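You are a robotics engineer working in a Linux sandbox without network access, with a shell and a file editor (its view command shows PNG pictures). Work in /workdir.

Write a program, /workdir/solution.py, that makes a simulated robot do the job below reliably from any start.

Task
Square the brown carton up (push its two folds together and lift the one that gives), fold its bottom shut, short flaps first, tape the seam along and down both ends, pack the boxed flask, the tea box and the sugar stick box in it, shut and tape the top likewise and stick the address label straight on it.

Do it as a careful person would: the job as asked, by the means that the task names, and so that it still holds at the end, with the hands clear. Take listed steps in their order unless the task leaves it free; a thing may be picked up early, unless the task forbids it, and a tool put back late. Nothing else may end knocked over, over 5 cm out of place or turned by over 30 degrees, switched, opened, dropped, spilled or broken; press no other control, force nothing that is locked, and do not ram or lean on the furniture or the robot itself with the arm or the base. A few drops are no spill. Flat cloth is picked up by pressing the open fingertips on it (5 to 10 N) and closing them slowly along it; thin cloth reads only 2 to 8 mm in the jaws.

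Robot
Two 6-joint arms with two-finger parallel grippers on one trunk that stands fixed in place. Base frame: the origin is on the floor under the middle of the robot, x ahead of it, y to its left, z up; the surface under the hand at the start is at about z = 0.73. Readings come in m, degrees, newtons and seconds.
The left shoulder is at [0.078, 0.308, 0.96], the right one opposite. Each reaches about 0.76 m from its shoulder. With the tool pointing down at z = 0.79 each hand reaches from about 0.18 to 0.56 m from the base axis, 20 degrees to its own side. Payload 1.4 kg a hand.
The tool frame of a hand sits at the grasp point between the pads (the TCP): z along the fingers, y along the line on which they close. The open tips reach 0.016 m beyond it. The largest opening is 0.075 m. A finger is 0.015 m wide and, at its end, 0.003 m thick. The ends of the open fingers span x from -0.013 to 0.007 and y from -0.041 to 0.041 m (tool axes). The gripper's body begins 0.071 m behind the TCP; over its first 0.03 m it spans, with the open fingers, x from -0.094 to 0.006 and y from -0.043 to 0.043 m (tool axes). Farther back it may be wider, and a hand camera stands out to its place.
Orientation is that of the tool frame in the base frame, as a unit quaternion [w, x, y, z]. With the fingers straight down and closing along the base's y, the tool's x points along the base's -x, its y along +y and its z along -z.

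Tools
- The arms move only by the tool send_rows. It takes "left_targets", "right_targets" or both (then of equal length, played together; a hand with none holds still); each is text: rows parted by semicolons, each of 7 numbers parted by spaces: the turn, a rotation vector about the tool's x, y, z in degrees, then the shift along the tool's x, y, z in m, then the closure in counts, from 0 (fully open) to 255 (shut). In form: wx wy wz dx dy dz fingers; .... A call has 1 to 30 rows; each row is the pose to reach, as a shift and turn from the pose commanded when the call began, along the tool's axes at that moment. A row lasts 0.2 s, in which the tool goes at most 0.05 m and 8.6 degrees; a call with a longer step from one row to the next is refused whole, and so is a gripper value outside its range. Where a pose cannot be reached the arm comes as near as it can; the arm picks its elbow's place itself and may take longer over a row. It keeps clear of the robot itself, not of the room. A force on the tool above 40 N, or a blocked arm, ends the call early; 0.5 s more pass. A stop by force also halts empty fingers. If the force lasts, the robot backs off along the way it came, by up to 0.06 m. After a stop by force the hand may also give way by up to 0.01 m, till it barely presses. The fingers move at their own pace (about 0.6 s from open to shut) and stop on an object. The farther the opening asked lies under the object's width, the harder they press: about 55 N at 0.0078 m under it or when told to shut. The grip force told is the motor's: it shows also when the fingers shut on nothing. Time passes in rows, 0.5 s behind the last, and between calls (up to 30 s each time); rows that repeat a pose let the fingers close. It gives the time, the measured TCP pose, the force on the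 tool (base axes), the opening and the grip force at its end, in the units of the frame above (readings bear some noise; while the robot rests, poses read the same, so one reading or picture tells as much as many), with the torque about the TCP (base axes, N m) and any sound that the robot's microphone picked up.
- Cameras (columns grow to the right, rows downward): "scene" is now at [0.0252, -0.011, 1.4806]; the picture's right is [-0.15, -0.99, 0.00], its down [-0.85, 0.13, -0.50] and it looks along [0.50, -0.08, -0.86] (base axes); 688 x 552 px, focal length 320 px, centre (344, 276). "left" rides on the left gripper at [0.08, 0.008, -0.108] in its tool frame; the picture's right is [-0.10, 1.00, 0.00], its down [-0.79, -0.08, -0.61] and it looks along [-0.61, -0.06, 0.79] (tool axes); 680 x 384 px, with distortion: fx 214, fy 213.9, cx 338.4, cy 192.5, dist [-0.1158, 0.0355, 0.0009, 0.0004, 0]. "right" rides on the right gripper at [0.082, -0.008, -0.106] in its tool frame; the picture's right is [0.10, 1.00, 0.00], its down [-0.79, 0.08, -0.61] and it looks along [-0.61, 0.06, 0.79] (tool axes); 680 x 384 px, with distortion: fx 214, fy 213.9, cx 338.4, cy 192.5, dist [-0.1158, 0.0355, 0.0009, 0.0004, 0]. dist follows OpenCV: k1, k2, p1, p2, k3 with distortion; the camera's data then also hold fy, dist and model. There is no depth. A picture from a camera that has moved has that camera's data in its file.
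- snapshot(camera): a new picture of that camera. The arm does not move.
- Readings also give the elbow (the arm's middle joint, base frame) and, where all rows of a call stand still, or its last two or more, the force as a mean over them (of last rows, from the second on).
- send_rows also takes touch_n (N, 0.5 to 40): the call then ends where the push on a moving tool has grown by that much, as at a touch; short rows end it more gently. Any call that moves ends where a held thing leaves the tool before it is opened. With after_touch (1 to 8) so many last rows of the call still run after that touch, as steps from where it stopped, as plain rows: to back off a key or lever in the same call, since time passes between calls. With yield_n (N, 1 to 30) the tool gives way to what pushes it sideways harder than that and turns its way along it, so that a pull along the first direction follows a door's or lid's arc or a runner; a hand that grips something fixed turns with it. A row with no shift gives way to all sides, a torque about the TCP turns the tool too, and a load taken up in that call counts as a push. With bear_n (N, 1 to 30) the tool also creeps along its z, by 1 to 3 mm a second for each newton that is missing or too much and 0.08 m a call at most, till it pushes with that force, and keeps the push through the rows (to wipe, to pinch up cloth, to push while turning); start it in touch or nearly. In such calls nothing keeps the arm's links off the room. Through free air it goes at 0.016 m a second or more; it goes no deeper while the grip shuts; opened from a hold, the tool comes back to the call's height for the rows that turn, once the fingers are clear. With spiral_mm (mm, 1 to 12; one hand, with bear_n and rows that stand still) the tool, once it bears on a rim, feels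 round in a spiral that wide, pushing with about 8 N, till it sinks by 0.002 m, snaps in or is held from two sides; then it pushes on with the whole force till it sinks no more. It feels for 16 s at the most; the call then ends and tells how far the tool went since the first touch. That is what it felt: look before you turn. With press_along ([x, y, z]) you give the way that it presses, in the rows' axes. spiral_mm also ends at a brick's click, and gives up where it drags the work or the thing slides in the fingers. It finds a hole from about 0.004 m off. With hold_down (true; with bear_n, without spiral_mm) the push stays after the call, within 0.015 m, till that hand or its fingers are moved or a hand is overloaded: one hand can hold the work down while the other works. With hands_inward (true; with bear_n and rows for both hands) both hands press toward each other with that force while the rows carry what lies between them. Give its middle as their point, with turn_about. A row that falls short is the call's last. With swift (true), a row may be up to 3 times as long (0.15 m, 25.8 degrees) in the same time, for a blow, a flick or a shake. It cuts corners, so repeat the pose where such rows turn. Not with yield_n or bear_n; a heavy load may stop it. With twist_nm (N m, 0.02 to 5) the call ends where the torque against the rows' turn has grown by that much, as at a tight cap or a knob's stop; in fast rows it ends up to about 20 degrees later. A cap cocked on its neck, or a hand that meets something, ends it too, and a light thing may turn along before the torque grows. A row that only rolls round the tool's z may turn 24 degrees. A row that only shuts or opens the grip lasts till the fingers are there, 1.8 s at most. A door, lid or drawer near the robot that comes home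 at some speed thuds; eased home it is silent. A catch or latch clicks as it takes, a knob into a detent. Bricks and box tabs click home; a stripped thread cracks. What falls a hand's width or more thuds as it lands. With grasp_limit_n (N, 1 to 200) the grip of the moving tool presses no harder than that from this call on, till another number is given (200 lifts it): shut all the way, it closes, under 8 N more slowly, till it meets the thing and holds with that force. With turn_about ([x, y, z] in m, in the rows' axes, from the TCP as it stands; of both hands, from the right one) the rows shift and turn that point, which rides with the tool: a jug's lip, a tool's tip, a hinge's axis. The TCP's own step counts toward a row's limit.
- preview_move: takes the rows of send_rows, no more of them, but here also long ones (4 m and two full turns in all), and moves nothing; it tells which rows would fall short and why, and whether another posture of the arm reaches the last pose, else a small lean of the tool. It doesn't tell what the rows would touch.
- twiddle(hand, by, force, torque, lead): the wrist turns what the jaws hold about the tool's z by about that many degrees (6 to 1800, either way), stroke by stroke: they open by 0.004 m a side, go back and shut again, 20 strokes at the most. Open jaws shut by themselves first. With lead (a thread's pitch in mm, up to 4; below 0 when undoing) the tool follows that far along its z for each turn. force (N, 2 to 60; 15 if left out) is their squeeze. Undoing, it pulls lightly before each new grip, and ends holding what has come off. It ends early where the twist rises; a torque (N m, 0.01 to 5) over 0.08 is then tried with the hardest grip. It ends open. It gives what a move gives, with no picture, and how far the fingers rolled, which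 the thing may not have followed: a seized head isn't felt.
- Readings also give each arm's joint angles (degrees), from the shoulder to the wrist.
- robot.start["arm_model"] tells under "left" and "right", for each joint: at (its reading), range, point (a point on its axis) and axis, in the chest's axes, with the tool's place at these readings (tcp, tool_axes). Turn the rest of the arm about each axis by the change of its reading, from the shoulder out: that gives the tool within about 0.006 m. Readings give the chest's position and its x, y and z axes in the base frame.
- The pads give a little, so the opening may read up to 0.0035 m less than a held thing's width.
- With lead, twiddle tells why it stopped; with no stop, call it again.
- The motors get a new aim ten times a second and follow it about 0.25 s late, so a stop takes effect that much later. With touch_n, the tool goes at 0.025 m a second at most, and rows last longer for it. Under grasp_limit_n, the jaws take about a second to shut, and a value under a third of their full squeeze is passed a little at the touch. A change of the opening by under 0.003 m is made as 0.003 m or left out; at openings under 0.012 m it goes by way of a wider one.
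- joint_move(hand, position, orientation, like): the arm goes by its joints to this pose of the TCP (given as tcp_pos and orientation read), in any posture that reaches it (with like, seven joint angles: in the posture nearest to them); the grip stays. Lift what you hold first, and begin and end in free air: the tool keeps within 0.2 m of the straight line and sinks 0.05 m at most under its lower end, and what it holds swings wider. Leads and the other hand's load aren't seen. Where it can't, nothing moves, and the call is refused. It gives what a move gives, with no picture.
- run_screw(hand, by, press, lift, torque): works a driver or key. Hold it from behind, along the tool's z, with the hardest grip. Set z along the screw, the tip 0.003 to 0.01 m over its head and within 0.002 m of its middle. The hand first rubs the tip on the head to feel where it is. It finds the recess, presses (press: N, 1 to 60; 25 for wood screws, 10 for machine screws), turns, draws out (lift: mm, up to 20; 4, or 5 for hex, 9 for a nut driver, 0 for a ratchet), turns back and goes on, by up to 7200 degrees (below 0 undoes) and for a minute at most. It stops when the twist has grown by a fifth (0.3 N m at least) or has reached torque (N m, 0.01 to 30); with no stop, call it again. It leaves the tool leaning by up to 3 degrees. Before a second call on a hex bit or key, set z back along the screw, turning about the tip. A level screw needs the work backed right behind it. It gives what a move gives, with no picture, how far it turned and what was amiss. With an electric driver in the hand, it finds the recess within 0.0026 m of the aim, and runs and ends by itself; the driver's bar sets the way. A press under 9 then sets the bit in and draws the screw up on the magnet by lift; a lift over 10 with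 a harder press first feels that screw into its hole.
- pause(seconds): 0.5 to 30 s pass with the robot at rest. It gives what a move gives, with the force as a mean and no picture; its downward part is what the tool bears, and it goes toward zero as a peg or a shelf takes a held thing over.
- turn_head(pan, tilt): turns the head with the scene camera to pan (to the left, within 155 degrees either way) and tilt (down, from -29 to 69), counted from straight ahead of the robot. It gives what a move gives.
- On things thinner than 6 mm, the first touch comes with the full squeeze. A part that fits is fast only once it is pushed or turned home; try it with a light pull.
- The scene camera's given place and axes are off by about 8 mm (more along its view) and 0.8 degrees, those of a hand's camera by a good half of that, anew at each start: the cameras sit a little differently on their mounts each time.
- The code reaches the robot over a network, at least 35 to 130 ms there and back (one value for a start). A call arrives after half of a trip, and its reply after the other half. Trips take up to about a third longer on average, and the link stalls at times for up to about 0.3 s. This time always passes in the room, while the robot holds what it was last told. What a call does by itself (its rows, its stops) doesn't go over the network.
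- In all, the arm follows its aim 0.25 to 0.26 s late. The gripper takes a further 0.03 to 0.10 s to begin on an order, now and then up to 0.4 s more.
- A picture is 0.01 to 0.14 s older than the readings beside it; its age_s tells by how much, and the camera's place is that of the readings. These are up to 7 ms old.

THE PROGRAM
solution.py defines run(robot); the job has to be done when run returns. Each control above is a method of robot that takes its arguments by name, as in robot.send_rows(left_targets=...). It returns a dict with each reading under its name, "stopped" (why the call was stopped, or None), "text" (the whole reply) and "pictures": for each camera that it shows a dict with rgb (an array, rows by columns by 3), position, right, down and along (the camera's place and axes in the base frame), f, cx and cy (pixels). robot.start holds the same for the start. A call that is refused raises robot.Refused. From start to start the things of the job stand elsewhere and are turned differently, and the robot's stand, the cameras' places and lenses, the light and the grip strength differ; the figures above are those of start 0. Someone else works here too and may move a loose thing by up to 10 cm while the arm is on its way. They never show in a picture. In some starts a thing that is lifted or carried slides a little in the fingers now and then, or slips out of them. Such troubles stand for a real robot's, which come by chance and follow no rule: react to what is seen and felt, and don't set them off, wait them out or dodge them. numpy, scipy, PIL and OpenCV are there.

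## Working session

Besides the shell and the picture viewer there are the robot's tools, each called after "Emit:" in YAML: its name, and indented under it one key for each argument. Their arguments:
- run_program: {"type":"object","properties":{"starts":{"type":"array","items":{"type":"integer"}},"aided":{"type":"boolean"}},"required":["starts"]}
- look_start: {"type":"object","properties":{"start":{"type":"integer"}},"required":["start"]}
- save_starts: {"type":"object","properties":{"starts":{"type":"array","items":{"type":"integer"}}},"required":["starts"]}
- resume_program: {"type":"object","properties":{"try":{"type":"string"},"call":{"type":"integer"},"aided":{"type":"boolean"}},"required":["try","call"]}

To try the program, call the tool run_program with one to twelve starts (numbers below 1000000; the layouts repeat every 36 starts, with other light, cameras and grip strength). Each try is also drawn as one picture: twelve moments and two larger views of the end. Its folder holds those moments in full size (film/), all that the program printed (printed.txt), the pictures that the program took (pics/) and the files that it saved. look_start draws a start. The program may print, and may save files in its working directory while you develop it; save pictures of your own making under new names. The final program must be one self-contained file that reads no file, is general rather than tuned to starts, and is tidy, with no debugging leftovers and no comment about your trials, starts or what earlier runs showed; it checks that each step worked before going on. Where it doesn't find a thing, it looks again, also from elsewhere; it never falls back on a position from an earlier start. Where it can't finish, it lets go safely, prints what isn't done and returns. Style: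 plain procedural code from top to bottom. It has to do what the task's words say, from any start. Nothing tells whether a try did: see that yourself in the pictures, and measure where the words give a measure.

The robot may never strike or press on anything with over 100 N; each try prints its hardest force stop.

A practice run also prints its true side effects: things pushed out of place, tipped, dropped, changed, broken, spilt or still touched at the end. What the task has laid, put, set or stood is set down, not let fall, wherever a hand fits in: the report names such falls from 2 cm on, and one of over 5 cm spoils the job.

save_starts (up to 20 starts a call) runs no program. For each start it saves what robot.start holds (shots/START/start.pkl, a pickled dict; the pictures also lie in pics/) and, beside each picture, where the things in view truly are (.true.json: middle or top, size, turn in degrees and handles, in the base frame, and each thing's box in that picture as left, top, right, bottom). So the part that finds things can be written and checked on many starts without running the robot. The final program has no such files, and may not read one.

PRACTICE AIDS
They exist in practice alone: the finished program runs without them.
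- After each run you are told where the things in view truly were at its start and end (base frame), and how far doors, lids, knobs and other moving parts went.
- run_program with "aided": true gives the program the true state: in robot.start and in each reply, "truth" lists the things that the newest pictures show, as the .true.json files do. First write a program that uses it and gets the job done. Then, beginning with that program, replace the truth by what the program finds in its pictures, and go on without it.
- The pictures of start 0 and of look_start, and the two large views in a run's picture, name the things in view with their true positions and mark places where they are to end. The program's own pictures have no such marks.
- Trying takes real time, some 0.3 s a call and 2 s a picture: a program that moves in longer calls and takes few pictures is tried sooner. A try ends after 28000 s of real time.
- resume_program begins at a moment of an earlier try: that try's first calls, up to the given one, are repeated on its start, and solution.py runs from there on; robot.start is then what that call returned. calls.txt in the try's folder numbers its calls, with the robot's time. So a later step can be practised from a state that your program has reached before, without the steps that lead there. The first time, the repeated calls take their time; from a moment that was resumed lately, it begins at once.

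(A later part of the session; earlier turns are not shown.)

View /workdir/v/ends.png

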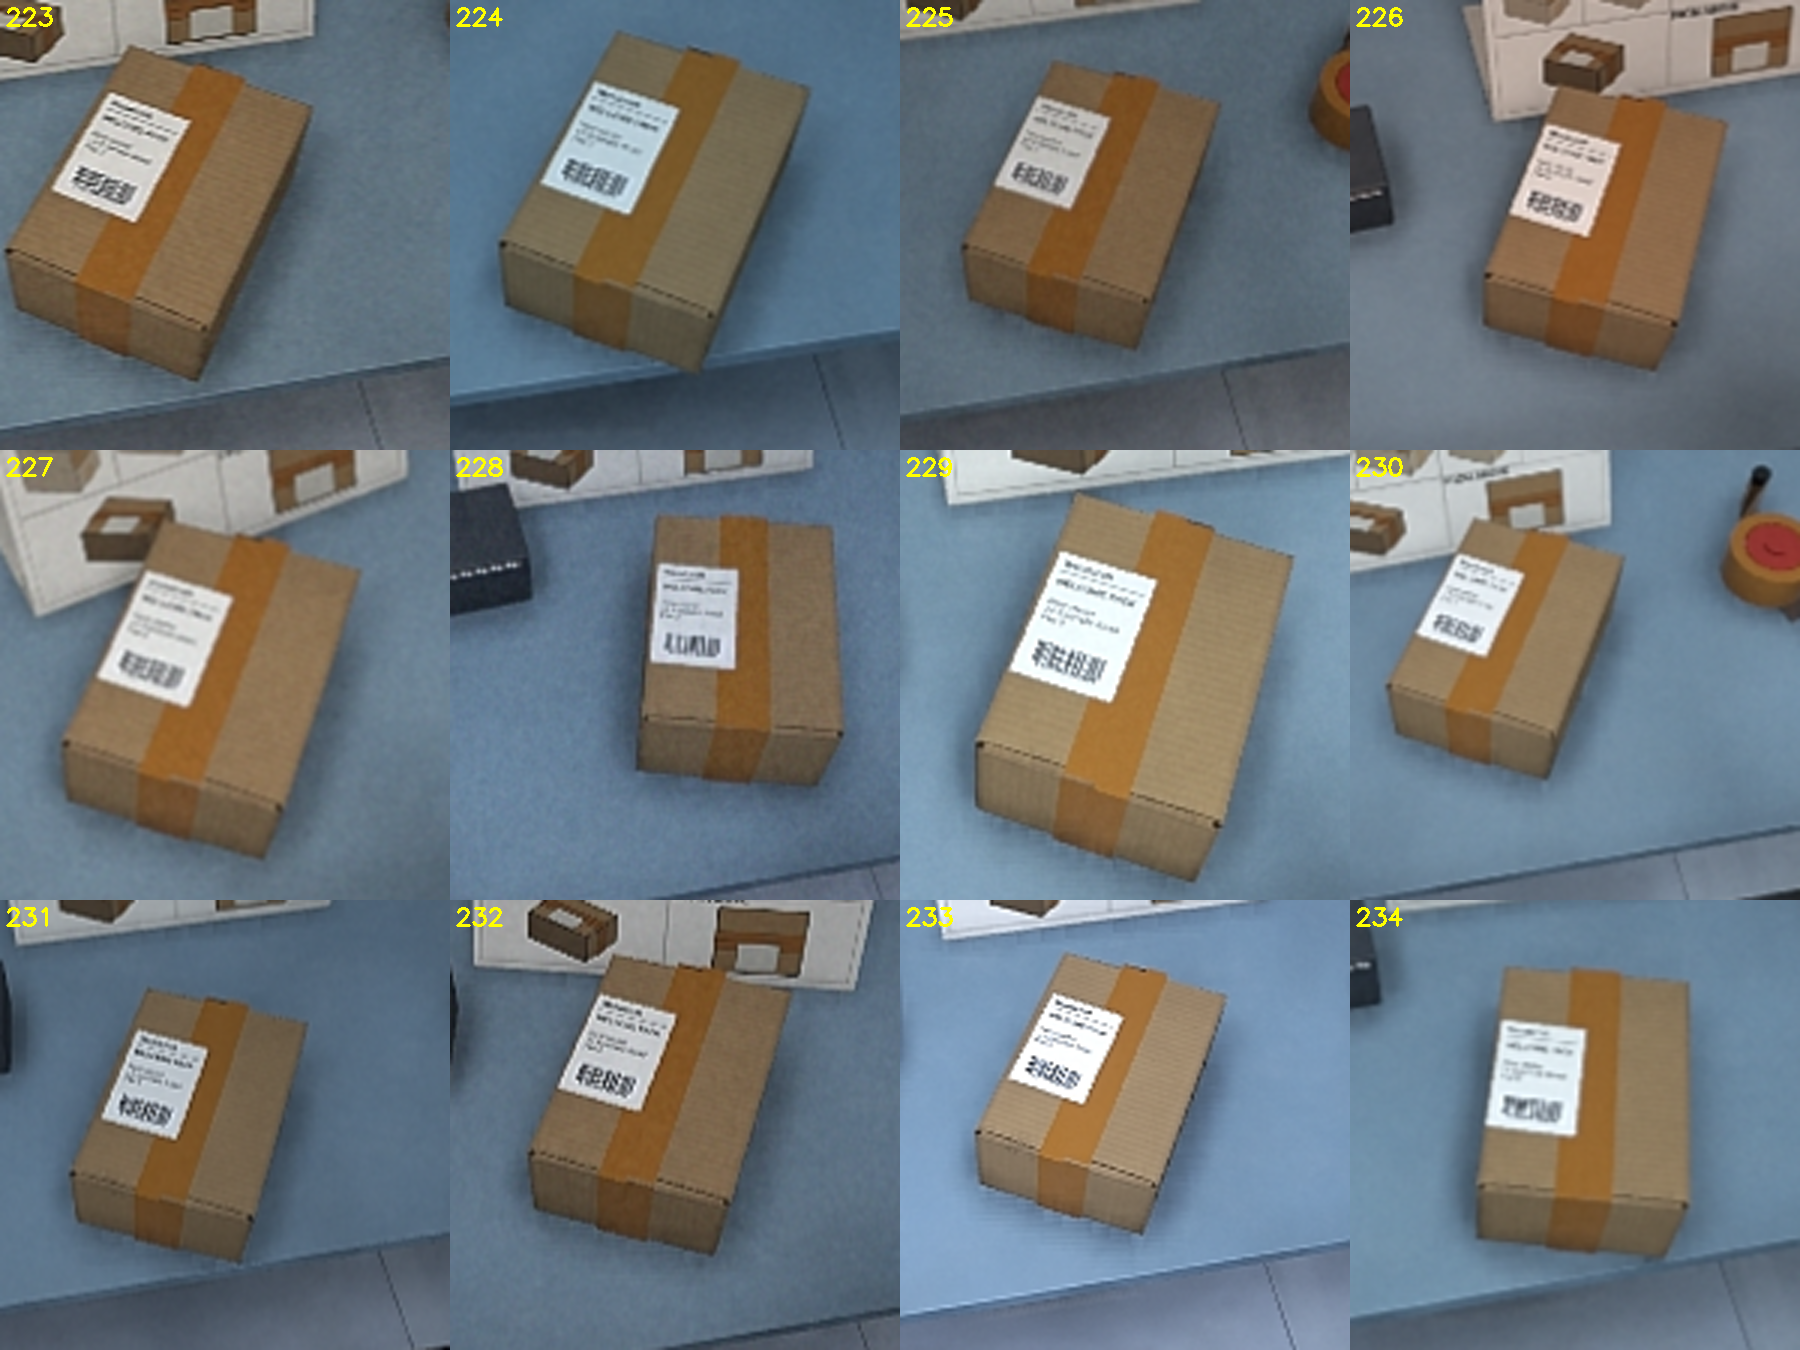

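View /workdir/v/tapes.png

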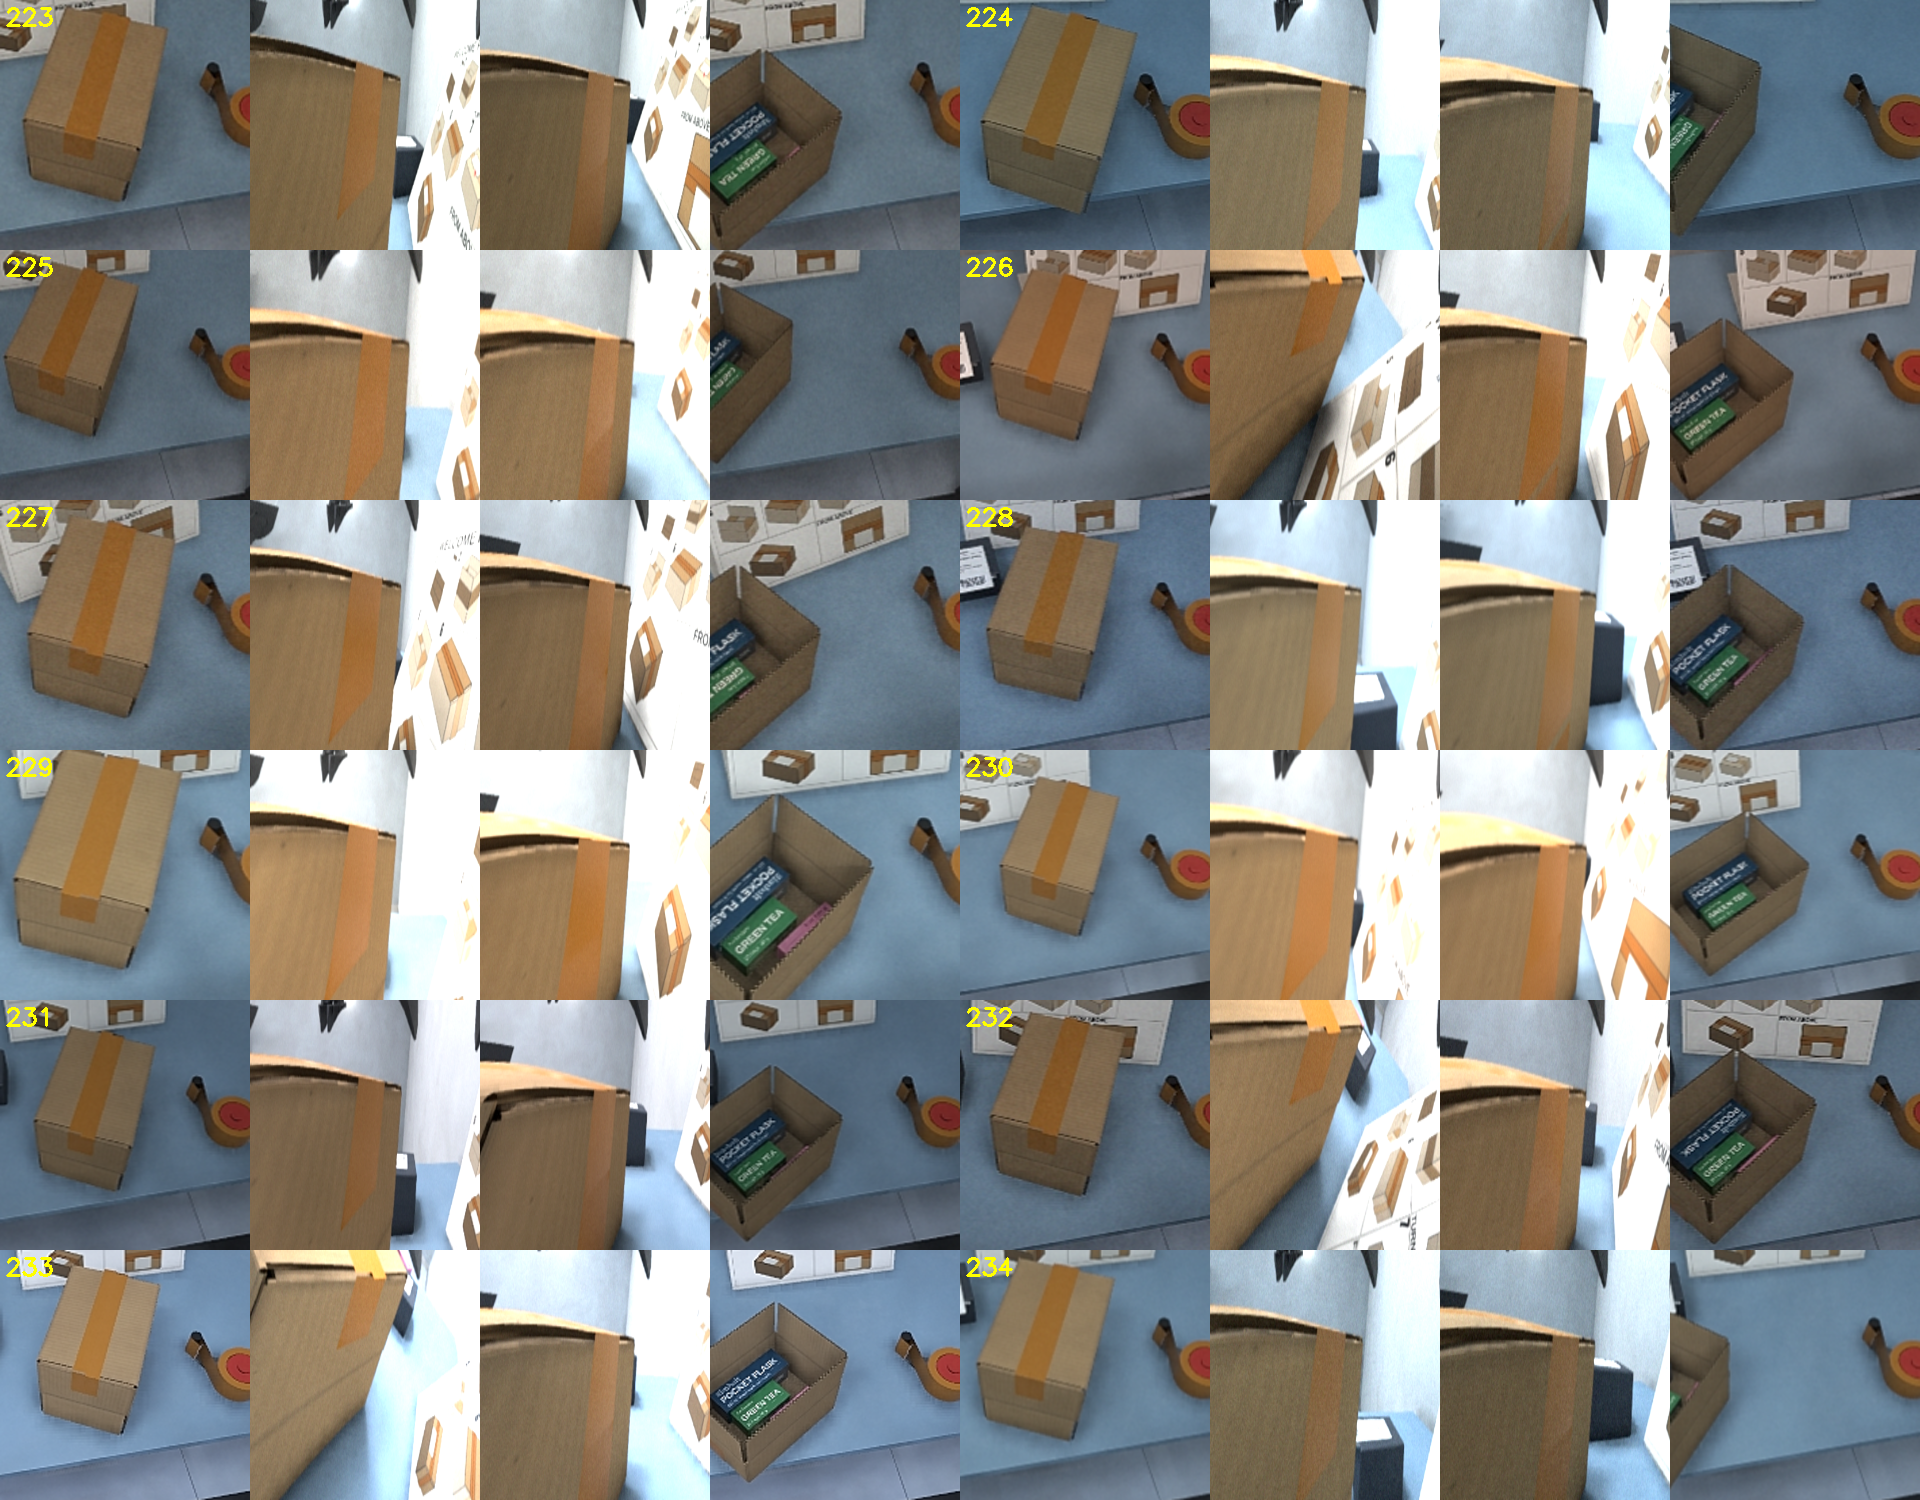

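Emit:
run_program:
  starts: [235,236,237,238,239,240,241,242,243,244,245,246]

```text
start 235: the program ran to its end; ended at 953 s after 518 calls; force stops 0; side effects: none; picture: runs/153_start235/film.png
truly, at the start (base frame, m): brown carton middle [0.433, -0.255, 0.732], turned -88.0 degrees; boxed flask middle [0.329, 0.039, 0.757], turned -86.0 degrees; brown carton inside top [0.389, -0.257, 0.818], turned -88.0 degrees; tea box middle [0.446, 0.152, 0.751], turned 112.0 degrees; sugar stick box middle [0.445, -0.056, 0.747], turned 18.0 degrees; address label middle [0.581, -0.009, 0.805], turned -71.0 degrees; brown carton left bottom flap middle [0.342, -0.224, 0.739], turned to 0.0 degrees (shut 90.0, open 0.0); brown carton front bottom flap middle [0.34, -0.259, 0.732], turned to 0.0 degrees (shut 90.0, open 0.0); brown carton left wall middle [0.432, -0.22, 0.739], turned to 2.0 degrees (shut 90.0, open 0.0); brown carton back bottom flap middle [0.346, -0.429, 0.742], turned to 0.0 degrees (shut 90.0, open 0.0); brown carton back wall middle [0.44, -0.425, 0.742], turned to 178.0 degrees (shut 90.0, open 0.0); brown carton left top flap middle [0.522, -0.217, 0.739], turned to 0.0 degrees (shut 90.0, open 0.0); brown carton front top flap middle [0.527, -0.252, 0.732], turned to 0.0 degrees (shut 90.0, open 0.0); brown carton back top flap middle [0.534, -0.422, 0.742], turned to 0.0 degrees (shut 90.0, open 0.0)
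truly, at the end (base frame, m): brown carton middle [0.42, -0.408, 0.782], turned 152.0 degrees; sugar stick box middle [0.486, -0.41, 0.755], turned -28.0 degrees; address label middle [0.485, -0.29, 0.836], turned -118.0 degrees; brown carton front top flap middle [0.441, -0.37, 0.833], turned to 90.2 degrees (shut 90.0, open 0.0); brown carton right top flap middle [0.392, -0.294, 0.829], turned to 89.9 degrees (shut 90.0, open 0.0); brown carton right wall middle [0.353, -0.274, 0.782], turned to 89.8 degrees (shut 90.0, open 0.0); brown carton back top flap middle [0.481, -0.293, 0.833], turned to 90.2 degrees (shut 90.0, open 0.0); brown carton right bottom flap middle [0.391, -0.294, 0.735], turned to 89.7 degrees (shut 90.0, open 0.0); red tape gun middle [0.527, -0.67, 0.759], turned 1.0 degrees
truly, parts that move: brown carton left bottom flap turns from 90 (shut) to 0 (open) degrees: 0 at the start, 0 to 123.9 on the way, 89.7 at the end; brown carton front bottom flap turns from 90 (shut) to 0 (open) degrees: 0 at the start, -1 to 90.3 on the way, 90 at the end; brown carton left wall turns from 90 (shut) to 0 (open) degrees: 2 at the start, 2 to 135 on the way, 89.8 at the end; brown carton back bottom flap turns from 90 (shut) to 0 (open) degrees: 0 at the start, -8.5 to 90.3 on the way, 90 at the end; brown carton back wall turns from 90 (shut) to 0 (open) degrees: 178 at the start, 45 to 178 on the way, 90.2 at the end; brown carton left top flap turns from 90 (shut) to 0 (open) degrees: 0 at the start, -4.6 to 115.3 on the way, 90 at the end; brown carton front top flap turns from 90 (shut) to 0 (open) degrees: 0 at the start, -3 to 90.3 on the way, 90.2 at the end; brown carton back top flap turns from 90 (shut) to 0 (open) degrees: 0 at the start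, -1.2 to 90.3 on the way, 90.2 at the end
The carton is packed, taped and labelled.

start 236: the program ran to its end; ended at 1026 s after 579 calls; force stops 0; side effects: none; picture: runs/153_start236/film.png
truly, at the start (base frame, m): boxed flask middle [0.428, 0.095, 0.757], turned -90.0 degrees; brown carton inside top [0.493, -0.165, 0.818], turned -90.0 degrees; tea box middle [0.511, 0.235, 0.751], turned 14.0 degrees; sugar stick box middle [0.541, 0.037, 0.747], turned 115.0 degrees; address label middle [0.663, 0.11, 0.805], turned -90.0 degrees; brown carton front bottom flap middle [0.444, -0.165, 0.732], turned to 0.0 degrees (shut 90.0, open 0.0); brown carton left bottom flap middle [0.448, -0.13, 0.739], turned to 0.0 degrees (shut 90.0, open 0.0); brown carton back bottom flap middle [0.444, -0.335, 0.742], turned to 0.0 degrees (shut 90.0, open 0.0); brown carton left wall middle [0.538, -0.13, 0.739], turned to 2.0 degrees (shut 90.0, open 0.0); brown carton back wall middle [0.538, -0.335, 0.742], turned to 178.0 degrees (shut 90.0, open 0.0); brown carton left top flap middle [0.628, -0.13, 0.739], turned to 0.0 degrees (shut 90.0, open 0.0); brown carton front top flap middle [0.632, -0.165, 0.732], turned to 0.0 degrees (shut 90.0, open 0.0); brown carton back top flap middle [0.632, -0.335, 0.742], turned to 0.0 degrees (shut 90.0, open 0.0); label feeder middle [0.689, 0.11, 0.767], turned -90.0 degrees
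truly, at the end (base frame, m): brown carton middle [0.443, -0.243, 0.782], turned 148.0 degrees; brown carton inside top [0.489, -0.169, 0.738], turned 148.0 degrees; sugar stick box middle [0.505, -0.243, 0.755], turned 146.0 degrees; address label middle [0.508, -0.13, 0.835], turned -123.0 degrees
truly, parts that move: brown carton front bottom flap turns from 90 (shut) to 0 (open) degrees: 0 at the start, -1.5 to 90.3 on the way, 90 at the end; brown carton left bottom flap turns from 90 (shut) to 0 (open) degrees: 0 at the start, -0.2 to 152.5 on the way, 89.8 at the end; brown carton back bottom flap turns from 90 (shut) to 0 (open) degrees: 0 at the start, -8.8 to 90.3 on the way, 90 at the end; brown carton left wall turns from 90 (shut) to 0 (open) degrees: 2 at the start, 2 to 135 on the way, 87.7 at the end; brown carton back wall turns from 90 (shut) to 0 (open) degrees: 178 at the start, 45 to 178 on the way, 92.3 at the end; brown carton left top flap turns from 90 (shut) to 0 (open) degrees: 0 at the start, -5.5 to 115.4 on the way, 90 at the end; brown carton front top flap turns from 90 (shut) to 0 (open) degrees: 0 at the start, -2.6 to 90.3 on the way, 90.2 at the end; brown carton back top flap turns from 90 (shut) to 0 (open) degrees: 0 at the start, -0.8 to 90.3 on the way, 90.2 at the end
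Trying to shut and tape the top: the tape has a gap.
The carton is packed, taped and labelled.

start 237: the program ran to its end; ended at 1046 s after 528 calls; force stops 0; side effects: none; picture: runs/153_start237/film.png
truly, at the start (base frame, m): brown carton middle [0.522, -0.238, 0.732], turned -84.0 degrees; boxed flask middle [0.416, 0.023, 0.757], turned -88.0 degrees; brown carton inside top [0.478, -0.242, 0.818], turned -84.0 degrees; tea box middle [0.55, 0.036, 0.751], turned -177.0 degrees; sugar stick box middle [0.706, -0.039, 0.747], turned 0.0 degrees; address label middle [0.68, 0.081, 0.805], turned -68.0 degrees; brown carton left bottom flap middle [0.429, -0.212, 0.739], turned to 0.0 degrees (shut 90.0, open 0.0); brown carton front bottom flap middle [0.429, -0.247, 0.732], turned to 0.0 degrees (shut 90.0, open 0.0); brown carton left wall middle [0.518, -0.203, 0.739], turned to 2.0 degrees (shut 90.0, open 0.0); brown carton back bottom flap middle [0.447, -0.416, 0.742], turned to 0.0 degrees (shut 90.0, open 0.0); brown carton back wall middle [0.54, -0.406, 0.742], turned to 178.0 degrees (shut 90.0, open 0.0); brown carton left top flap middle [0.608, -0.193, 0.739], turned to 0.0 degrees (shut 90.0, open 0.0); brown carton front top flap middle [0.616, -0.228, 0.732], turned to 0.0 degrees (shut 90.0, open 0.0)
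truly, at the end (base frame, m): brown carton middle [0.418, -0.302, 0.782], turned 159.0 degrees; sugar stick box middle [0.477, -0.29, 0.755], turned 160.0 degrees; address label middle [0.461, -0.179, 0.835], turned -111.0 degrees; brown carton front top flap middle [0.433, -0.261, 0.833], turned to 90.2 degrees (shut 90.0, open 0.0); brown carton right top flap middle [0.372, -0.19, 0.829], turned to 89.9 degrees (shut 90.0, open 0.0)
truly, parts that move: brown carton left bottom flap turns from 90 (shut) to 0 (open) degrees: 0 at the start, 0 to 121.8 on the way, 89.7 at the end; brown carton front bottom flap turns from 90 (shut) to 0 (open) degrees: 0 at the start, -1.5 to 90.3 on the way, 90 at the end; brown carton left wall turns from 90 (shut) to 0 (open) degrees: 2 at the start, 2 to 107.7 on the way, 87.7 at the end; brown carton back bottom flap turns from 90 (shut) to 0 (open) degrees: 0 at the start, -7.5 to 90.3 on the way, 90 at the end; brown carton back wall turns from 90 (shut) to 0 (open) degrees: 178 at the start, 72.3 to 178 on the way, 92.3 at the end; brown carton left top flap turns from 90 (shut) to 0 (open) degrees: 0 at the start, -3.2 to 115.2 on the way, 90 at the end; brown carton front top flap turns from 90 (shut) to 0 (open) degrees: 0 at the start, -2.8 to 90.3 on the way, 90.2 at the end; brown carton back top flap turns from 90 (shut) to 0 (open) degrees: 0 at the start, -1.4 to 90.3 on the way, 90.2 at the end
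Trying to pack the tea: stopped in row 9 (left hand): the held thing left the tool; the commanded pose is now the measured one.
Trying to pack the sugar: the sugar isn't in the jaws.
The carton is packed, taped and labelled.

start 238: the program ran to its end; ended at 906 s after 492 calls; force stops 0; side effects: none; picture: runs/153_start238/film.png
truly, at the start (base frame, m): brown carton middle [0.445, -0.163, 0.732], turned -85.0 degrees; boxed flask middle [0.38, 0.192, 0.757], turned -95.0 degrees; brown carton inside top [0.401, -0.167, 0.818], turned -85.0 degrees; tea box middle [0.498, 0.166, 0.751], turned -114.0 degrees; sugar stick box middle [0.627, 0.003, 0.747], turned 144.0 degrees; address label middle [0.614, 0.207, 0.805], turned -104.0 degrees; brown carton left bottom flap middle [0.353, -0.136, 0.739], turned to 0.0 degrees (shut 90.0, open 0.0); brown carton front bottom flap middle [0.352, -0.171, 0.732], turned to 0.0 degrees (shut 90.0, open 0.0); brown carton left wall middle [0.442, -0.128, 0.739], turned to 2.0 degrees (shut 90.0, open 0.0); brown carton back bottom flap middle [0.366, -0.34, 0.742], turned to 0.0 degrees (shut 90.0, open 0.0); brown carton left top flap middle [0.532, -0.12, 0.739], turned to 0.0 degrees (shut 90.0, open 0.0); brown carton front top flap middle [0.539, -0.155, 0.732], turned to 0.0 degrees (shut 90.0, open 0.0); brown carton back wall middle [0.459, -0.332, 0.742], turned to 178.0 degrees (shut 90.0, open 0.0); brown carton back top flap middle [0.553, -0.324, 0.742], turned to 0.0 degrees (shut 90.0, open 0.0)
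truly, at the end (base frame, m): brown carton middle [0.438, -0.225, 0.782], turned 153.0 degrees; brown carton inside top [0.477, -0.147, 0.738], turned 153.0 degrees; sugar stick box middle [0.498, -0.218, 0.755], turned 153.0 degrees; address label middle [0.493, -0.108, 0.835], turned -116.0 degrees; red tape gun middle [0.533, -0.549, 0.759], turned 14.0 degrees
truly, parts that move: brown carton left bottom flap turns from 90 (shut) to 0 (open) degrees: 0 at the start, -0.7 to 147.1 on the way, 89.7 at the end; brown carton front bottom flap turns from 90 (shut) to 0 (open) degrees: 0 at the start, -1.5 to 90.3 on the way, 90 at the end; brown carton left wall turns from 90 (shut) to 0 (open) degrees: 2 at the start, 2 to 106.4 on the way, 87.7 at the end; brown carton back bottom flap turns from 90 (shut) to 0 (open) degrees: 0 at the start, -7.2 to 90.3 on the way, 90 at the end; brown carton left top flap turns from 90 (shut) to 0 (open) degrees: 0 at the start, -2.9 to 115.1 on the way, 90 at the end; brown carton front top flap turns from 90 (shut) to 0 (open) degrees: 0 at the start, -3.1 to 90.3 on the way, 90.2 at the end; brown carton back wall turns from 90 (shut) to 0 (open) degrees: 178 at the start, 73.6 to 178 on the way, 92.3 at the end; brown carton back top flap turns from 90 (shut) to 0 (open) degrees: 0 at the start, -1.7 to 90.3 on the way, 90.2 at the end
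The carton is packed, taped and labelled.

start 239: the program ran to its end; ended at 853 s after 474 calls; force stops 0; side effects: none; picture: runs/153_start239/film.png
truly, at the start (base frame, m): brown carton middle [0.409, -0.079, 0.732], turned -86.0 degrees; boxed flask middle [0.372, 0.21, 0.757], turned -90.0 degrees; brown carton inside top [0.364, -0.082, 0.818], turned -86.0 degrees; tea box middle [0.526, 0.362, 0.751], turned 42.0 degrees; sugar stick box middle [0.48, 0.13, 0.747], turned 7.0 degrees; address label middle [0.64, 0.196, 0.805], turned -116.0 degrees; brown carton left bottom flap middle [0.317, -0.05, 0.739], turned to 0.0 degrees (shut 90.0, open 0.0); brown carton front bottom flap middle [0.315, -0.086, 0.732], turned to 0.0 degrees (shut 90.0, open 0.0); brown carton left wall middle [0.406, -0.044, 0.739], turned to 2.0 degrees (shut 90.0, open 0.0); brown carton back bottom flap middle [0.328, -0.255, 0.742], turned to 0.0 degrees (shut 90.0, open 0.0); brown carton left top flap middle [0.496, -0.037, 0.739], turned to 0.0 degrees (shut 90.0, open 0.0); brown carton front top flap middle [0.502, -0.072, 0.732], turned to 0.0 degrees (shut 90.0, open 0.0); brown carton back wall middle [0.421, -0.248, 0.742], turned to 178.0 degrees (shut 90.0, open 0.0); label feeder middle [0.663, 0.184, 0.767], turned -116.0 degrees; brown carton back top flap middle [0.515, -0.242, 0.742], turned to 0.0 degrees (shut 90.0, open 0.0)
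truly, at the end (base frame, m): brown carton middle [0.437, -0.22, 0.782], turned 147.0 degrees; brown carton inside top [0.484, -0.147, 0.738], turned 147.0 degrees; sugar stick box middle [0.495, -0.22, 0.755], turned 147.0 degrees; address label middle [0.506, -0.112, 0.835], turned -123.0 degrees
truly, parts that move: brown carton left bottom flap turns from 90 (shut) to 0 (open) degrees: 0 at the start, -1.3 to 119.5 on the way, 89.7 at the end; brown carton front bottom flap turns from 90 (shut) to 0 (open) degrees: 0 at the start, -2.1 to 90.3 on the way, 90 at the end; brown carton left wall turns from 90 (shut) to 0 (open) degrees: 2 at the start, 2 to 107.1 on the way, 87.7 at the end; brown carton back bottom flap turns from 90 (shut) to 0 (open) degrees: 0 at the start, -6.8 to 90.3 on the way, 90 at the end; brown carton left top flap turns from 90 (shut) to 0 (open) degrees: 0 at the start, -4.6 to 115.2 on the way, 90 at the end; brown carton front top flap turns from 90 (shut) to 0 (open) degrees: 0 at the start, -2.4 to 90.3 on the way, 90.2 at the end; brown carton back wall turns from 90 (shut) to 0 (open) degrees: 178 at the start, 72.9 to 178 on the way, 92.3 at the end; brown carton back top flap turns from 90 (shut) to 0 (open) degrees: 0 at the start, -1.9 to 90.3 on the way, 90.2 at the end
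Starting the strip: stopped in row 7 (right hand): the held thing left the tool; the commanded pose is now the measured one.
The carton is packed, taped and labelled.

start 240: the program ran to its end; ended at 1009 s after 565 calls; force stops 0; side effects: none; picture: runs/153_start240/film.png
truly, at the start (base frame, m): brown carton middle [0.427, -0.131, 0.732], turned -80.0 degrees; boxed flask middle [0.325, 0.15, 0.757], turned -90.0 degrees; brown carton inside top [0.383, -0.139, 0.818], turned -80.0 degrees; tea box middle [0.494, 0.227, 0.751], turned -157.0 degrees; sugar stick box middle [0.431, 0.089, 0.747], turned -14.0 degrees; address label middle [0.619, 0.164, 0.805], turned -101.0 degrees; brown carton left bottom flap middle [0.333, -0.112, 0.739], turned to 0.0 degrees (shut 90.0, open 0.0); brown carton front bottom flap middle [0.335, -0.147, 0.732], turned to 0.0 degrees (shut 90.0, open 0.0); brown carton left wall middle [0.421, -0.096, 0.739], turned to 2.0 degrees (shut 90.0, open 0.0); brown carton back bottom flap middle [0.365, -0.315, 0.742], turned to 0.0 degrees (shut 90.0, open 0.0); brown carton back wall middle [0.458, -0.298, 0.742], turned to 178.0 degrees (shut 90.0, open 0.0); brown carton left top flap middle [0.509, -0.08, 0.739], turned to 0.0 degrees (shut 90.0, open 0.0); brown carton front top flap middle [0.52, -0.114, 0.732], turned to 0.0 degrees (shut 90.0, open 0.0); brown carton back top flap middle [0.55, -0.281, 0.742], turned to 0.0 degrees (shut 90.0, open 0.0)
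truly, at the end (base frame, m): brown carton middle [0.438, -0.25, 0.782], turned 156.0 degrees; brown carton inside top [0.473, -0.171, 0.738], turned 156.0 degrees; sugar stick box middle [0.503, -0.242, 0.755], turned -24.0 degrees; address label middle [0.49, -0.132, 0.835], turned -115.0 degrees; red tape gun middle [0.477, -0.601, 0.759], turned -9.0 degrees
truly, parts that move: brown carton left bottom flap turns from 90 (shut) to 0 (open) degrees: 0 at the start, 0 to 121.1 on the way, 89.8 at the end; brown carton front bottom flap turns from 90 (shut) to 0 (open) degrees: 0 at the start, -0.9 to 90.3 on the way, 90 at the end; brown carton left wall turns from 90 (shut) to 0 (open) degrees: 2 at the start, 2 to 135 on the way, 89.4 at the end; brown carton back bottom flap turns from 90 (shut) to 0 (open) degrees: 0 at the start, -6.8 to 90.3 on the way, 90 at the end; brown carton back wall turns from 90 (shut) to 0 (open) degrees: 178 at the start, 45 to 178 on the way, 90.6 at the end; brown carton left top flap turns from 90 (shut) to 0 (open) degrees: 0 at the start, -3.6 to 115.1 on the way, 89.9 at the end; brown carton front top flap turns from 90 (shut) to 0 (open) degrees: 0 at the start, -2.8 to 90.3 on the way, 90.2 at the end; brown carton back top flap turns from 90 (shut) to 0 (open) degrees: 0 at the start, -0.7 to 90.3 on the way, 90.2 at the end
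Trying to square the carton: stopped in row 6 (left hand): the held thing left the tool; the commanded pose is now the measured one.
Trying to square the carton: stopped in row 6 (left hand): the held thing left the tool; the commanded pose is now the measured one.
Trying to pack the tea: stopped in row 6 (left hand): the held thing left the tool; the commanded pose is now the measured one.
The carton is packed, taped and labelled.

start 241: the program ran to its end; ended at 905 s after 496 calls; force stops 0; side effects: none; picture: runs/153_start241/film.png
truly, at the start (base frame, m): brown carton middle [0.4, -0.092, 0.732], turned -87.0 degrees; boxed flask middle [0.288, 0.256, 0.757], turned -87.0 degrees; brown carton inside top [0.355, -0.094, 0.818], turned -87.0 degrees; tea box middle [0.446, 0.206, 0.751], turned -16.0 degrees; sugar stick box middle [0.422, 0.102, 0.747], turned -177.0 degrees; address label middle [0.574, 0.148, 0.805], turned -76.0 degrees; brown carton left bottom flap middle [0.309, -0.061, 0.739], turned to 0.0 degrees (shut 90.0, open 0.0); brown carton front bottom flap middle [0.306, -0.096, 0.732], turned to 0.0 degrees (shut 90.0, open 0.0); brown carton left wall middle [0.398, -0.057, 0.739], turned to 2.0 degrees (shut 90.0, open 0.0); brown carton back bottom flap middle [0.314, -0.266, 0.742], turned to 0.0 degrees (shut 90.0, open 0.0); brown carton left top flap middle [0.488, -0.053, 0.739], turned to 0.0 degrees (shut 90.0, open 0.0); brown carton back wall middle [0.408, -0.262, 0.742], turned to 178.0 degrees (shut 90.0, open 0.0); brown carton front top flap middle [0.494, -0.087, 0.732], turned to 0.0 degrees (shut 90.0, open 0.0); brown carton back top flap middle [0.502, -0.257, 0.742], turned to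 0.0 degrees (shut 90.0, open 0.0)
truly, at the end (base frame, m): brown carton middle [0.413, -0.247, 0.782], turned 147.0 degrees; brown carton inside top [0.461, -0.175, 0.738], turned 147.0 degrees; sugar stick box middle [0.478, -0.251, 0.755], turned 148.0 degrees; address label middle [0.485, -0.138, 0.835], turned -123.0 degrees; red tape gun middle [0.399, -0.475, 0.759], turned 8.0 degrees
truly, parts that move: brown carton left bottom flap turns from 90 (shut) to 0 (open) degrees: 0 at the start, -0.6 to 124.7 on the way, 89.7 at the end; brown carton front bottom flap turns from 90 (shut) to 0 (open) degrees: 0 at the start, -1.5 to 90.3 on the way, 90 at the end; brown carton left wall turns from 90 (shut) to 0 (open) degrees: 2 at the start, 2 to 112.2 on the way, 87.7 at the end; brown carton back bottom flap turns from 90 (shut) to 0 (open) degrees: 0 at the start, -6.4 to 90.3 on the way, 90 at the end; brown carton left top flap turns from 90 (shut) to 0 (open) degrees: 0 at the start, -5 to 115.2 on the way, 90 at the end; brown carton back wall turns from 90 (shut) to 0 (open) degrees: 178 at the start, 67.8 to 178 on the way, 92.3 at the end; brown carton front top flap turns from 90 (shut) to 0 (open) degrees: 0 at the start, -3.2 to 90.3 on the way, 90.2 at the end; brown carton back top flap turns from 90 (shut) to 0 (open) degrees: 0 at the start, -1.3 to 90.3 on the way, 90.2 at the end
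Trying to pack the sugar: stopped in row 6 (left hand): the held thing left the tool; the commanded pose is now the measured one.
The carton is packed, taped and labelled.

start 242: the program ran to its end; ended at 897 s after 489 calls; force stops 0; side effects: none; picture: runs/153_start242/film.png
truly, at the start (base frame, m): brown carton middle [0.448, -0.098, 0.732], turned -80.0 degrees; boxed flask middle [0.335, 0.138, 0.757], turned -91.0 degrees; brown carton inside top [0.404, -0.106, 0.818], turned -80.0 degrees; tea box middle [0.432, 0.239, 0.751], turned -60.0 degrees; sugar stick box middle [0.448, 0.072, 0.747], turned 0.0 degrees; address label middle [0.569, 0.217, 0.805], turned -83.0 degrees; brown carton left bottom flap middle [0.354, -0.079, 0.739], turned to 0.0 degrees (shut 90.0, open 0.0); brown carton front bottom flap middle [0.356, -0.114, 0.732], turned to 0.0 degrees (shut 90.0, open 0.0); label feeder middle [0.595, 0.22, 0.767], turned -83.0 degrees; brown carton left wall middle [0.442, -0.063, 0.739], turned to 2.0 degrees (shut 90.0, open 0.0); brown carton back bottom flap middle [0.385, -0.282, 0.742], turned to 0.0 degrees (shut 90.0, open 0.0); brown carton left top flap middle [0.531, -0.048, 0.739], turned to 0.0 degrees (shut 90.0, open 0.0); brown carton back wall middle [0.478, -0.265, 0.742], turned to 178.0 degrees (shut 90.0, open 0.0); brown carton back top flap middle [0.57, -0.249, 0.742], turned to 0.0 degrees (shut 90.0, open 0.0)
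truly, at the end (base frame, m): brown carton middle [0.439, -0.239, 0.782], turned 147.0 degrees; brown carton inside top [0.487, -0.166, 0.738], turned 147.0 degrees; sugar stick box middle [0.502, -0.243, 0.755], turned -35.0 degrees; address label middle [0.507, -0.128, 0.835], turned -125.0 degrees; red tape gun middle [0.49, -0.543, 0.759], turned 14.0 degrees
truly, parts that move: brown carton left bottom flap turns from 90 (shut) to 0 (open) degrees: 0 at the start, 0 to 113.1 on the way, 89.8 at the end; brown carton front bottom flap turns from 90 (shut) to 0 (open) degrees: 0 at the start, -1.5 to 90.3 on the way, 90 at the end; brown carton left wall turns from 90 (shut) to 0 (open) degrees: 2 at the start, 2 to 102.7 on the way, 87.7 at the end; brown carton back bottom flap turns from 90 (shut) to 0 (open) degrees: 0 at the start, -7.8 to 90.3 on the way, 90 at the end; brown carton left top flap turns from 90 (shut) to 0 (open) degrees: 0 at the start, -5 to 115.1 on the way, 90 at the end; brown carton back wall turns from 90 (shut) to 0 (open) degrees: 178 at the start, 77.3 to 178 on the way, 92.3 at the end; brown carton back top flap turns from 90 (shut) to 0 (open) degrees: 0 at the start, -0.9 to 90.3 on the way, 90.2 at the end; brown carton front top flap turns from 90 (shut) to 0 (open) degrees: 0 at the start, -1.8 to 90.3 on the way, 90.2 at the end
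The carton is packed, taped and labelled.

start 243: the program ran to its end; ended at 941 s after 506 calls; force stops 0; side effects: none; picture: runs/153_start243/film.png
truly, at the start (base frame, m): brown carton middle [0.466, -0.216, 0.732], turned -69.0 degrees; boxed flask middle [0.383, 0.253, 0.757], turned -95.0 degrees; brown carton inside top [0.424, -0.232, 0.818], turned -69.0 degrees; tea box middle [0.497, 0.181, 0.751], turned 115.0 degrees; sugar stick box middle [0.418, 0.049, 0.747], turned 36.0 degrees; address label middle [0.627, 0.138, 0.805], turned -111.0 degrees; brown carton left bottom flap middle [0.37, -0.215, 0.739], turned to 0.0 degrees (shut 90.0, open 0.0); brown carton front bottom flap middle [0.378, -0.249, 0.732], turned to 0.0 degrees (shut 90.0, open 0.0); brown carton left wall middle [0.454, -0.183, 0.739], turned to 2.0 degrees (shut 90.0, open 0.0); brown carton left top flap middle [0.538, -0.152, 0.739], turned to 0.0 degrees (shut 90.0, open 0.0); brown carton front top flap middle [0.554, -0.183, 0.732], turned to 0.0 degrees (shut 90.0, open 0.0); brown carton back bottom flap middle [0.438, -0.408, 0.742], turned to 0.0 degrees (shut 90.0, open 0.0); brown carton back wall middle [0.526, -0.375, 0.742], turned to 178.0 degrees (shut 90.0, open 0.0); brown carton back top flap middle [0.614, -0.342, 0.742], turned to 0.0 degrees (shut 90.0, open 0.0)
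truly, at the end (base frame, m): brown carton middle [0.428, -0.248, 0.782], turned 149.0 degrees; brown carton inside top [0.473, -0.174, 0.738], turned 149.0 degrees; sugar stick box middle [0.49, -0.248, 0.755], turned -33.0 degrees; address label middle [0.492, -0.138, 0.835], turned -122.0 degrees
truly, parts that move: brown carton left bottom flap turns from 90 (shut) to 0 (open) degrees: 0 at the start, 0 to 116 on the way, 89.8 at the end; brown carton front bottom flap turns from 90 (shut) to 0 (open) degrees: 0 at the start, -1.2 to 90.3 on the way, 90 at the end; brown carton left wall turns from 90 (shut) to 0 (open) degrees: 2 at the start, 2 to 106.4 on the way, 90.2 at the end; brown carton left top flap turns from 90 (shut) to 0 (open) degrees: 0 at the start, -3.9 to 115.2 on the way, 90 at the end; brown carton front top flap turns from 90 (shut) to 0 (open) degrees: 0 at the start, -2.3 to 90.3 on the way, 90.2 at the end; brown carton back bottom flap turns from 90 (shut) to 0 (open) degrees: 0 at the start, -8 to 90.3 on the way, 90 at the end; brown carton back wall turns from 90 (shut) to 0 (open) degrees: 178 at the start, 73.6 to 178 on the way, 89.8 at the end; brown carton back top flap turns from 90 (shut) to 0 (open) degrees: 0 at the start, -2.2 to 90.3 on the way, 90.2 at the end
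The carton is packed, taped and labelled.

start 244: the program ran to its end; ended at 911 s after 488 calls; force stops 0; side effects: none; picture: runs/153_start244/film.png
truly, at the start (base frame, m): boxed flask middle [0.421, -0.002, 0.757], turned 82.0 degrees; brown carton inside top [0.493, -0.215, 0.818], turned -90.0 degrees; tea box middle [0.558, 0.163, 0.751], turned 69.0 degrees; sugar stick box middle [0.534, -0.058, 0.747], turned -178.0 degrees; address label middle [0.663, 0.06, 0.805], turned -90.0 degrees; brown carton left bottom flap middle [0.448, -0.18, 0.739], turned to 0.0 degrees (shut 90.0, open 0.0); brown carton front bottom flap middle [0.444, -0.215, 0.732], turned to 0.0 degrees (shut 90.0, open 0.0); brown carton back bottom flap middle [0.444, -0.385, 0.742], turned to 0.0 degrees (shut 90.0, open 0.0); brown carton left wall middle [0.538, -0.18, 0.739], turned to 2.0 degrees (shut 90.0, open 0.0); brown carton back wall middle [0.538, -0.385, 0.742], turned to 178.0 degrees (shut 90.0, open 0.0); brown carton left top flap middle [0.628, -0.18, 0.739], turned to 0.0 degrees (shut 90.0, open 0.0); brown carton front top flap middle [0.632, -0.215, 0.732], turned to 0.0 degrees (shut 90.0, open 0.0); brown carton back top flap middle [0.632, -0.385, 0.742], turned to 0.0 degrees (shut 90.0, open 0.0)
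truly, at the end (base frame, m): brown carton middle [0.421, -0.253, 0.782], turned 156.0 degrees; sugar stick box middle [0.483, -0.245, 0.755], turned 155.0 degrees; address label middle [0.476, -0.133, 0.835], turned -115.0 degrees
truly, parts that move: brown carton left bottom flap turns from 90 (shut) to 0 (open) degrees: 0 at the start, 0 to 113 on the way, 89.7 at the end; brown carton front bottom flap turns from 90 (shut) to 0 (open) degrees: 0 at the start, -1.1 to 90.3 on the way, 90 at the end; brown carton back bottom flap turns from 90 (shut) to 0 (open) degrees: 0 at the start, -6.5 to 90.3 on the way, 90 at the end; brown carton left wall turns from 90 (shut) to 0 (open) degrees: 2 at the start, 2 to 104.9 on the way, 87.7 at the end; brown carton back wall turns from 90 (shut) to 0 (open) degrees: 178 at the start, 75.1 to 178 on the way, 92.3 at the end; brown carton left top flap turns from 90 (shut) to 0 (open) degrees: 0 at the start, -2.5 to 112.3 on the way, 90 at the end; brown carton front top flap turns from 90 (shut) to 0 (open) degrees: 0 at the start, -4.5 to 90.3 on the way, 90.2 at the end; brown carton back top flap turns from 90 (shut) to 0 (open) degrees: 0 at the start, -2.2 to 90.3 on the way, 90.2 at the end
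The carton is packed, taped and labelled.

start 245: the program ran to its end; ended at 887 s after 481 calls; force stops 0; side effects: none; picture: runs/153_start245/film.png
truly, at the start (base frame, m): brown carton middle [0.438, -0.165, 0.732], turned -90.0 degrees; boxed flask middle [0.328, 0.122, 0.757], turned -75.0 degrees; brown carton inside top [0.393, -0.165, 0.818], turned -90.0 degrees; tea box middle [0.445, 0.217, 0.751], turned 129.0 degrees; sugar stick box middle [0.455, 0.063, 0.747], turned 171.0 degrees; address label middle [0.563, 0.11, 0.805], turned -90.0 degrees; brown carton left bottom flap middle [0.348, -0.13, 0.739], turned to 0.0 degrees (shut 90.0, open 0.0); brown carton front bottom flap middle [0.344, -0.165, 0.732], turned to 0.0 degrees (shut 90.0, open 0.0); brown carton left wall middle [0.438, -0.13, 0.739], turned to 2.0 degrees (shut 90.0, open 0.0); brown carton back bottom flap middle [0.344, -0.335, 0.742], turned to 0.0 degrees (shut 90.0, open 0.0); brown carton back wall middle [0.438, -0.335, 0.742], turned to 178.0 degrees (shut 90.0, open 0.0); brown carton left top flap middle [0.528, -0.13, 0.739], turned to 0.0 degrees (shut 90.0, open 0.0); brown carton front top flap middle [0.532, -0.165, 0.732], turned to 0.0 degrees (shut 90.0, open 0.0); brown carton back top flap middle [0.532, -0.335, 0.742], turned to 0.0 degrees (shut 90.0, open 0.0); label feeder middle [0.589, 0.11, 0.767], turned -90.0 degrees
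truly, at the end (base frame, m): brown carton middle [0.416, -0.233, 0.782], turned 154.0 degrees; brown carton inside top [0.454, -0.156, 0.738], turned 154.0 degrees; sugar stick box middle [0.48, -0.228, 0.755], turned 155.0 degrees; address label middle [0.467, -0.115, 0.835], turned -117.0 degrees; red tape gun middle [0.492, -0.596, 0.759], turned 12.0 degrees
truly, parts that move: brown carton left bottom flap turns from 90 (shut) to 0 (open) degrees: 0 at the start, 0 to 123.8 on the way, 89.8 at the end; brown carton front bottom flap turns from 90 (shut) to 0 (open) degrees: 0 at the start, -1.7 to 90.3 on the way, 90 at the end; brown carton left wall turns from 90 (shut) to 0 (open) degrees: 2 at the start, 2 to 104.1 on the way, 87.7 at the end; brown carton back bottom flap turns from 90 (shut) to 0 (open) degrees: 0 at the start, -8.3 to 90.3 on the way, 90 at the end; brown carton back wall turns from 90 (shut) to 0 (open) degrees: 178 at the start, 75.9 to 178 on the way, 92.3 at the end; brown carton left top flap turns from 90 (shut) to 0 (open) degrees: 0 at the start, -2.8 to 111.2 on the way, 90 at the end; brown carton front top flap turns from 90 (shut) to 0 (open) degrees: 0 at the start, -3 to 90.3 on the way, 90.2 at the end; brown carton back top flap turns from 90 (shut) to 0 (open) degrees: 0 at the start, -1.5 to 90.3 on the way, 90.2 at the end
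The carton is packed, taped and labelled.

start 246: the program ran to its end; ended at 969 s after 535 calls; force stops 0; side effects: none; picture: runs/153_start246/film.png
truly, at the start (base frame, m): brown carton middle [0.488, -0.265, 0.732], turned -90.0 degrees; boxed flask middle [0.384, 0.037, 0.757], turned 102.0 degrees; brown carton inside top [0.443, -0.265, 0.818], turned -90.0 degrees; tea box middle [0.496, -0.017, 0.751], turned 80.0 degrees; sugar stick box middle [0.386, -0.103, 0.747], turned 177.0 degrees; address label middle [0.613, 0.01, 0.805], turned -90.0 degrees; brown carton left bottom flap middle [0.398, -0.23, 0.739], turned to 0.0 degrees (shut 90.0, open 0.0); brown carton front bottom flap middle [0.394, -0.265, 0.732], turned to 0.0 degrees (shut 90.0, open 0.0); brown carton left wall middle [0.488, -0.23, 0.739], turned to 2.0 degrees (shut 90.0, open 0.0); brown carton back bottom flap middle [0.394, -0.435, 0.742], turned to 0.0 degrees (shut 90.0, open 0.0); brown carton left top flap middle [0.578, -0.23, 0.739], turned to 0.0 degrees (shut 90.0, open 0.0); brown carton back wall middle [0.488, -0.435, 0.742], turned to 178.0 degrees (shut 90.0, open 0.0); brown carton front top flap middle [0.582, -0.265, 0.732], turned to 0.0 degrees (shut 90.0, open 0.0); brown carton back top flap middle [0.582, -0.435, 0.742], turned to 0.0 degrees (shut 90.0, open 0.0)
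truly, at the end (base frame, m): brown carton middle [0.417, -0.329, 0.782], turned 156.0 degrees; sugar stick box middle [0.478, -0.321, 0.755], turned 157.0 degrees; address label middle [0.465, -0.204, 0.835], turned -115.0 degrees; brown carton front top flap middle [0.435, -0.289, 0.833], turned to 90.2 degrees (shut 90.0, open 0.0); brown carton right top flap middle [0.379, -0.214, 0.829], turned to 89.9 degrees (shut 90.0, open 0.0); brown carton right wall middle [0.339, -0.198, 0.782], turned to 87.7 degrees (shut 90.0, open 0.0)
truly, parts that move: brown carton left bottom flap turns from 90 (shut) to 0 (open) degrees: 0 at the start, 0 to 117.3 on the way, 89.8 at the end; brown carton front bottom flap turns from 90 (shut) to 0 (open) degrees: 0 at the start, -1.5 to 90.3 on the way, 90 at the end; brown carton left wall turns from 90 (shut) to 0 (open) degrees: 2 at the start, 2 to 100.9 on the way, 87.7 at the end; brown carton back bottom flap turns from 90 (shut) to 0 (open) degrees: 0 at the start, -9.2 to 90.3 on the way, 90 at the end; brown carton left top flap turns from 90 (shut) to 0 (open) degrees: 0 at the start, -2.2 to 111.5 on the way, 90 at the end; brown carton back wall turns from 90 (shut) to 0 (open) degrees: 178 at the start, 79.1 to 178 on the way, 92.3 at the end; brown carton front top flap turns from 90 (shut) to 0 (open) degrees: 0 at the start, -3.4 to 90.3 on the way, 90.2 at the end; brown carton back top flap turns from 90 (shut) to 0 (open) degrees: 0 at the start, -1.4 to 90.3 on the way, 90.2 at the end
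Trying to stand it bottom up: the right arm finds no free way.
Trying to stand it bottom up: the right arm finds no free way.
Trying to stand it bottom up: the right arm finds no free way.
Trying to shut and tape the bottom: stopped in row 7 (right hand): the held thing left the tool; the commanded pose is now the measured one.
The carton is packed, taped and labelled.
```

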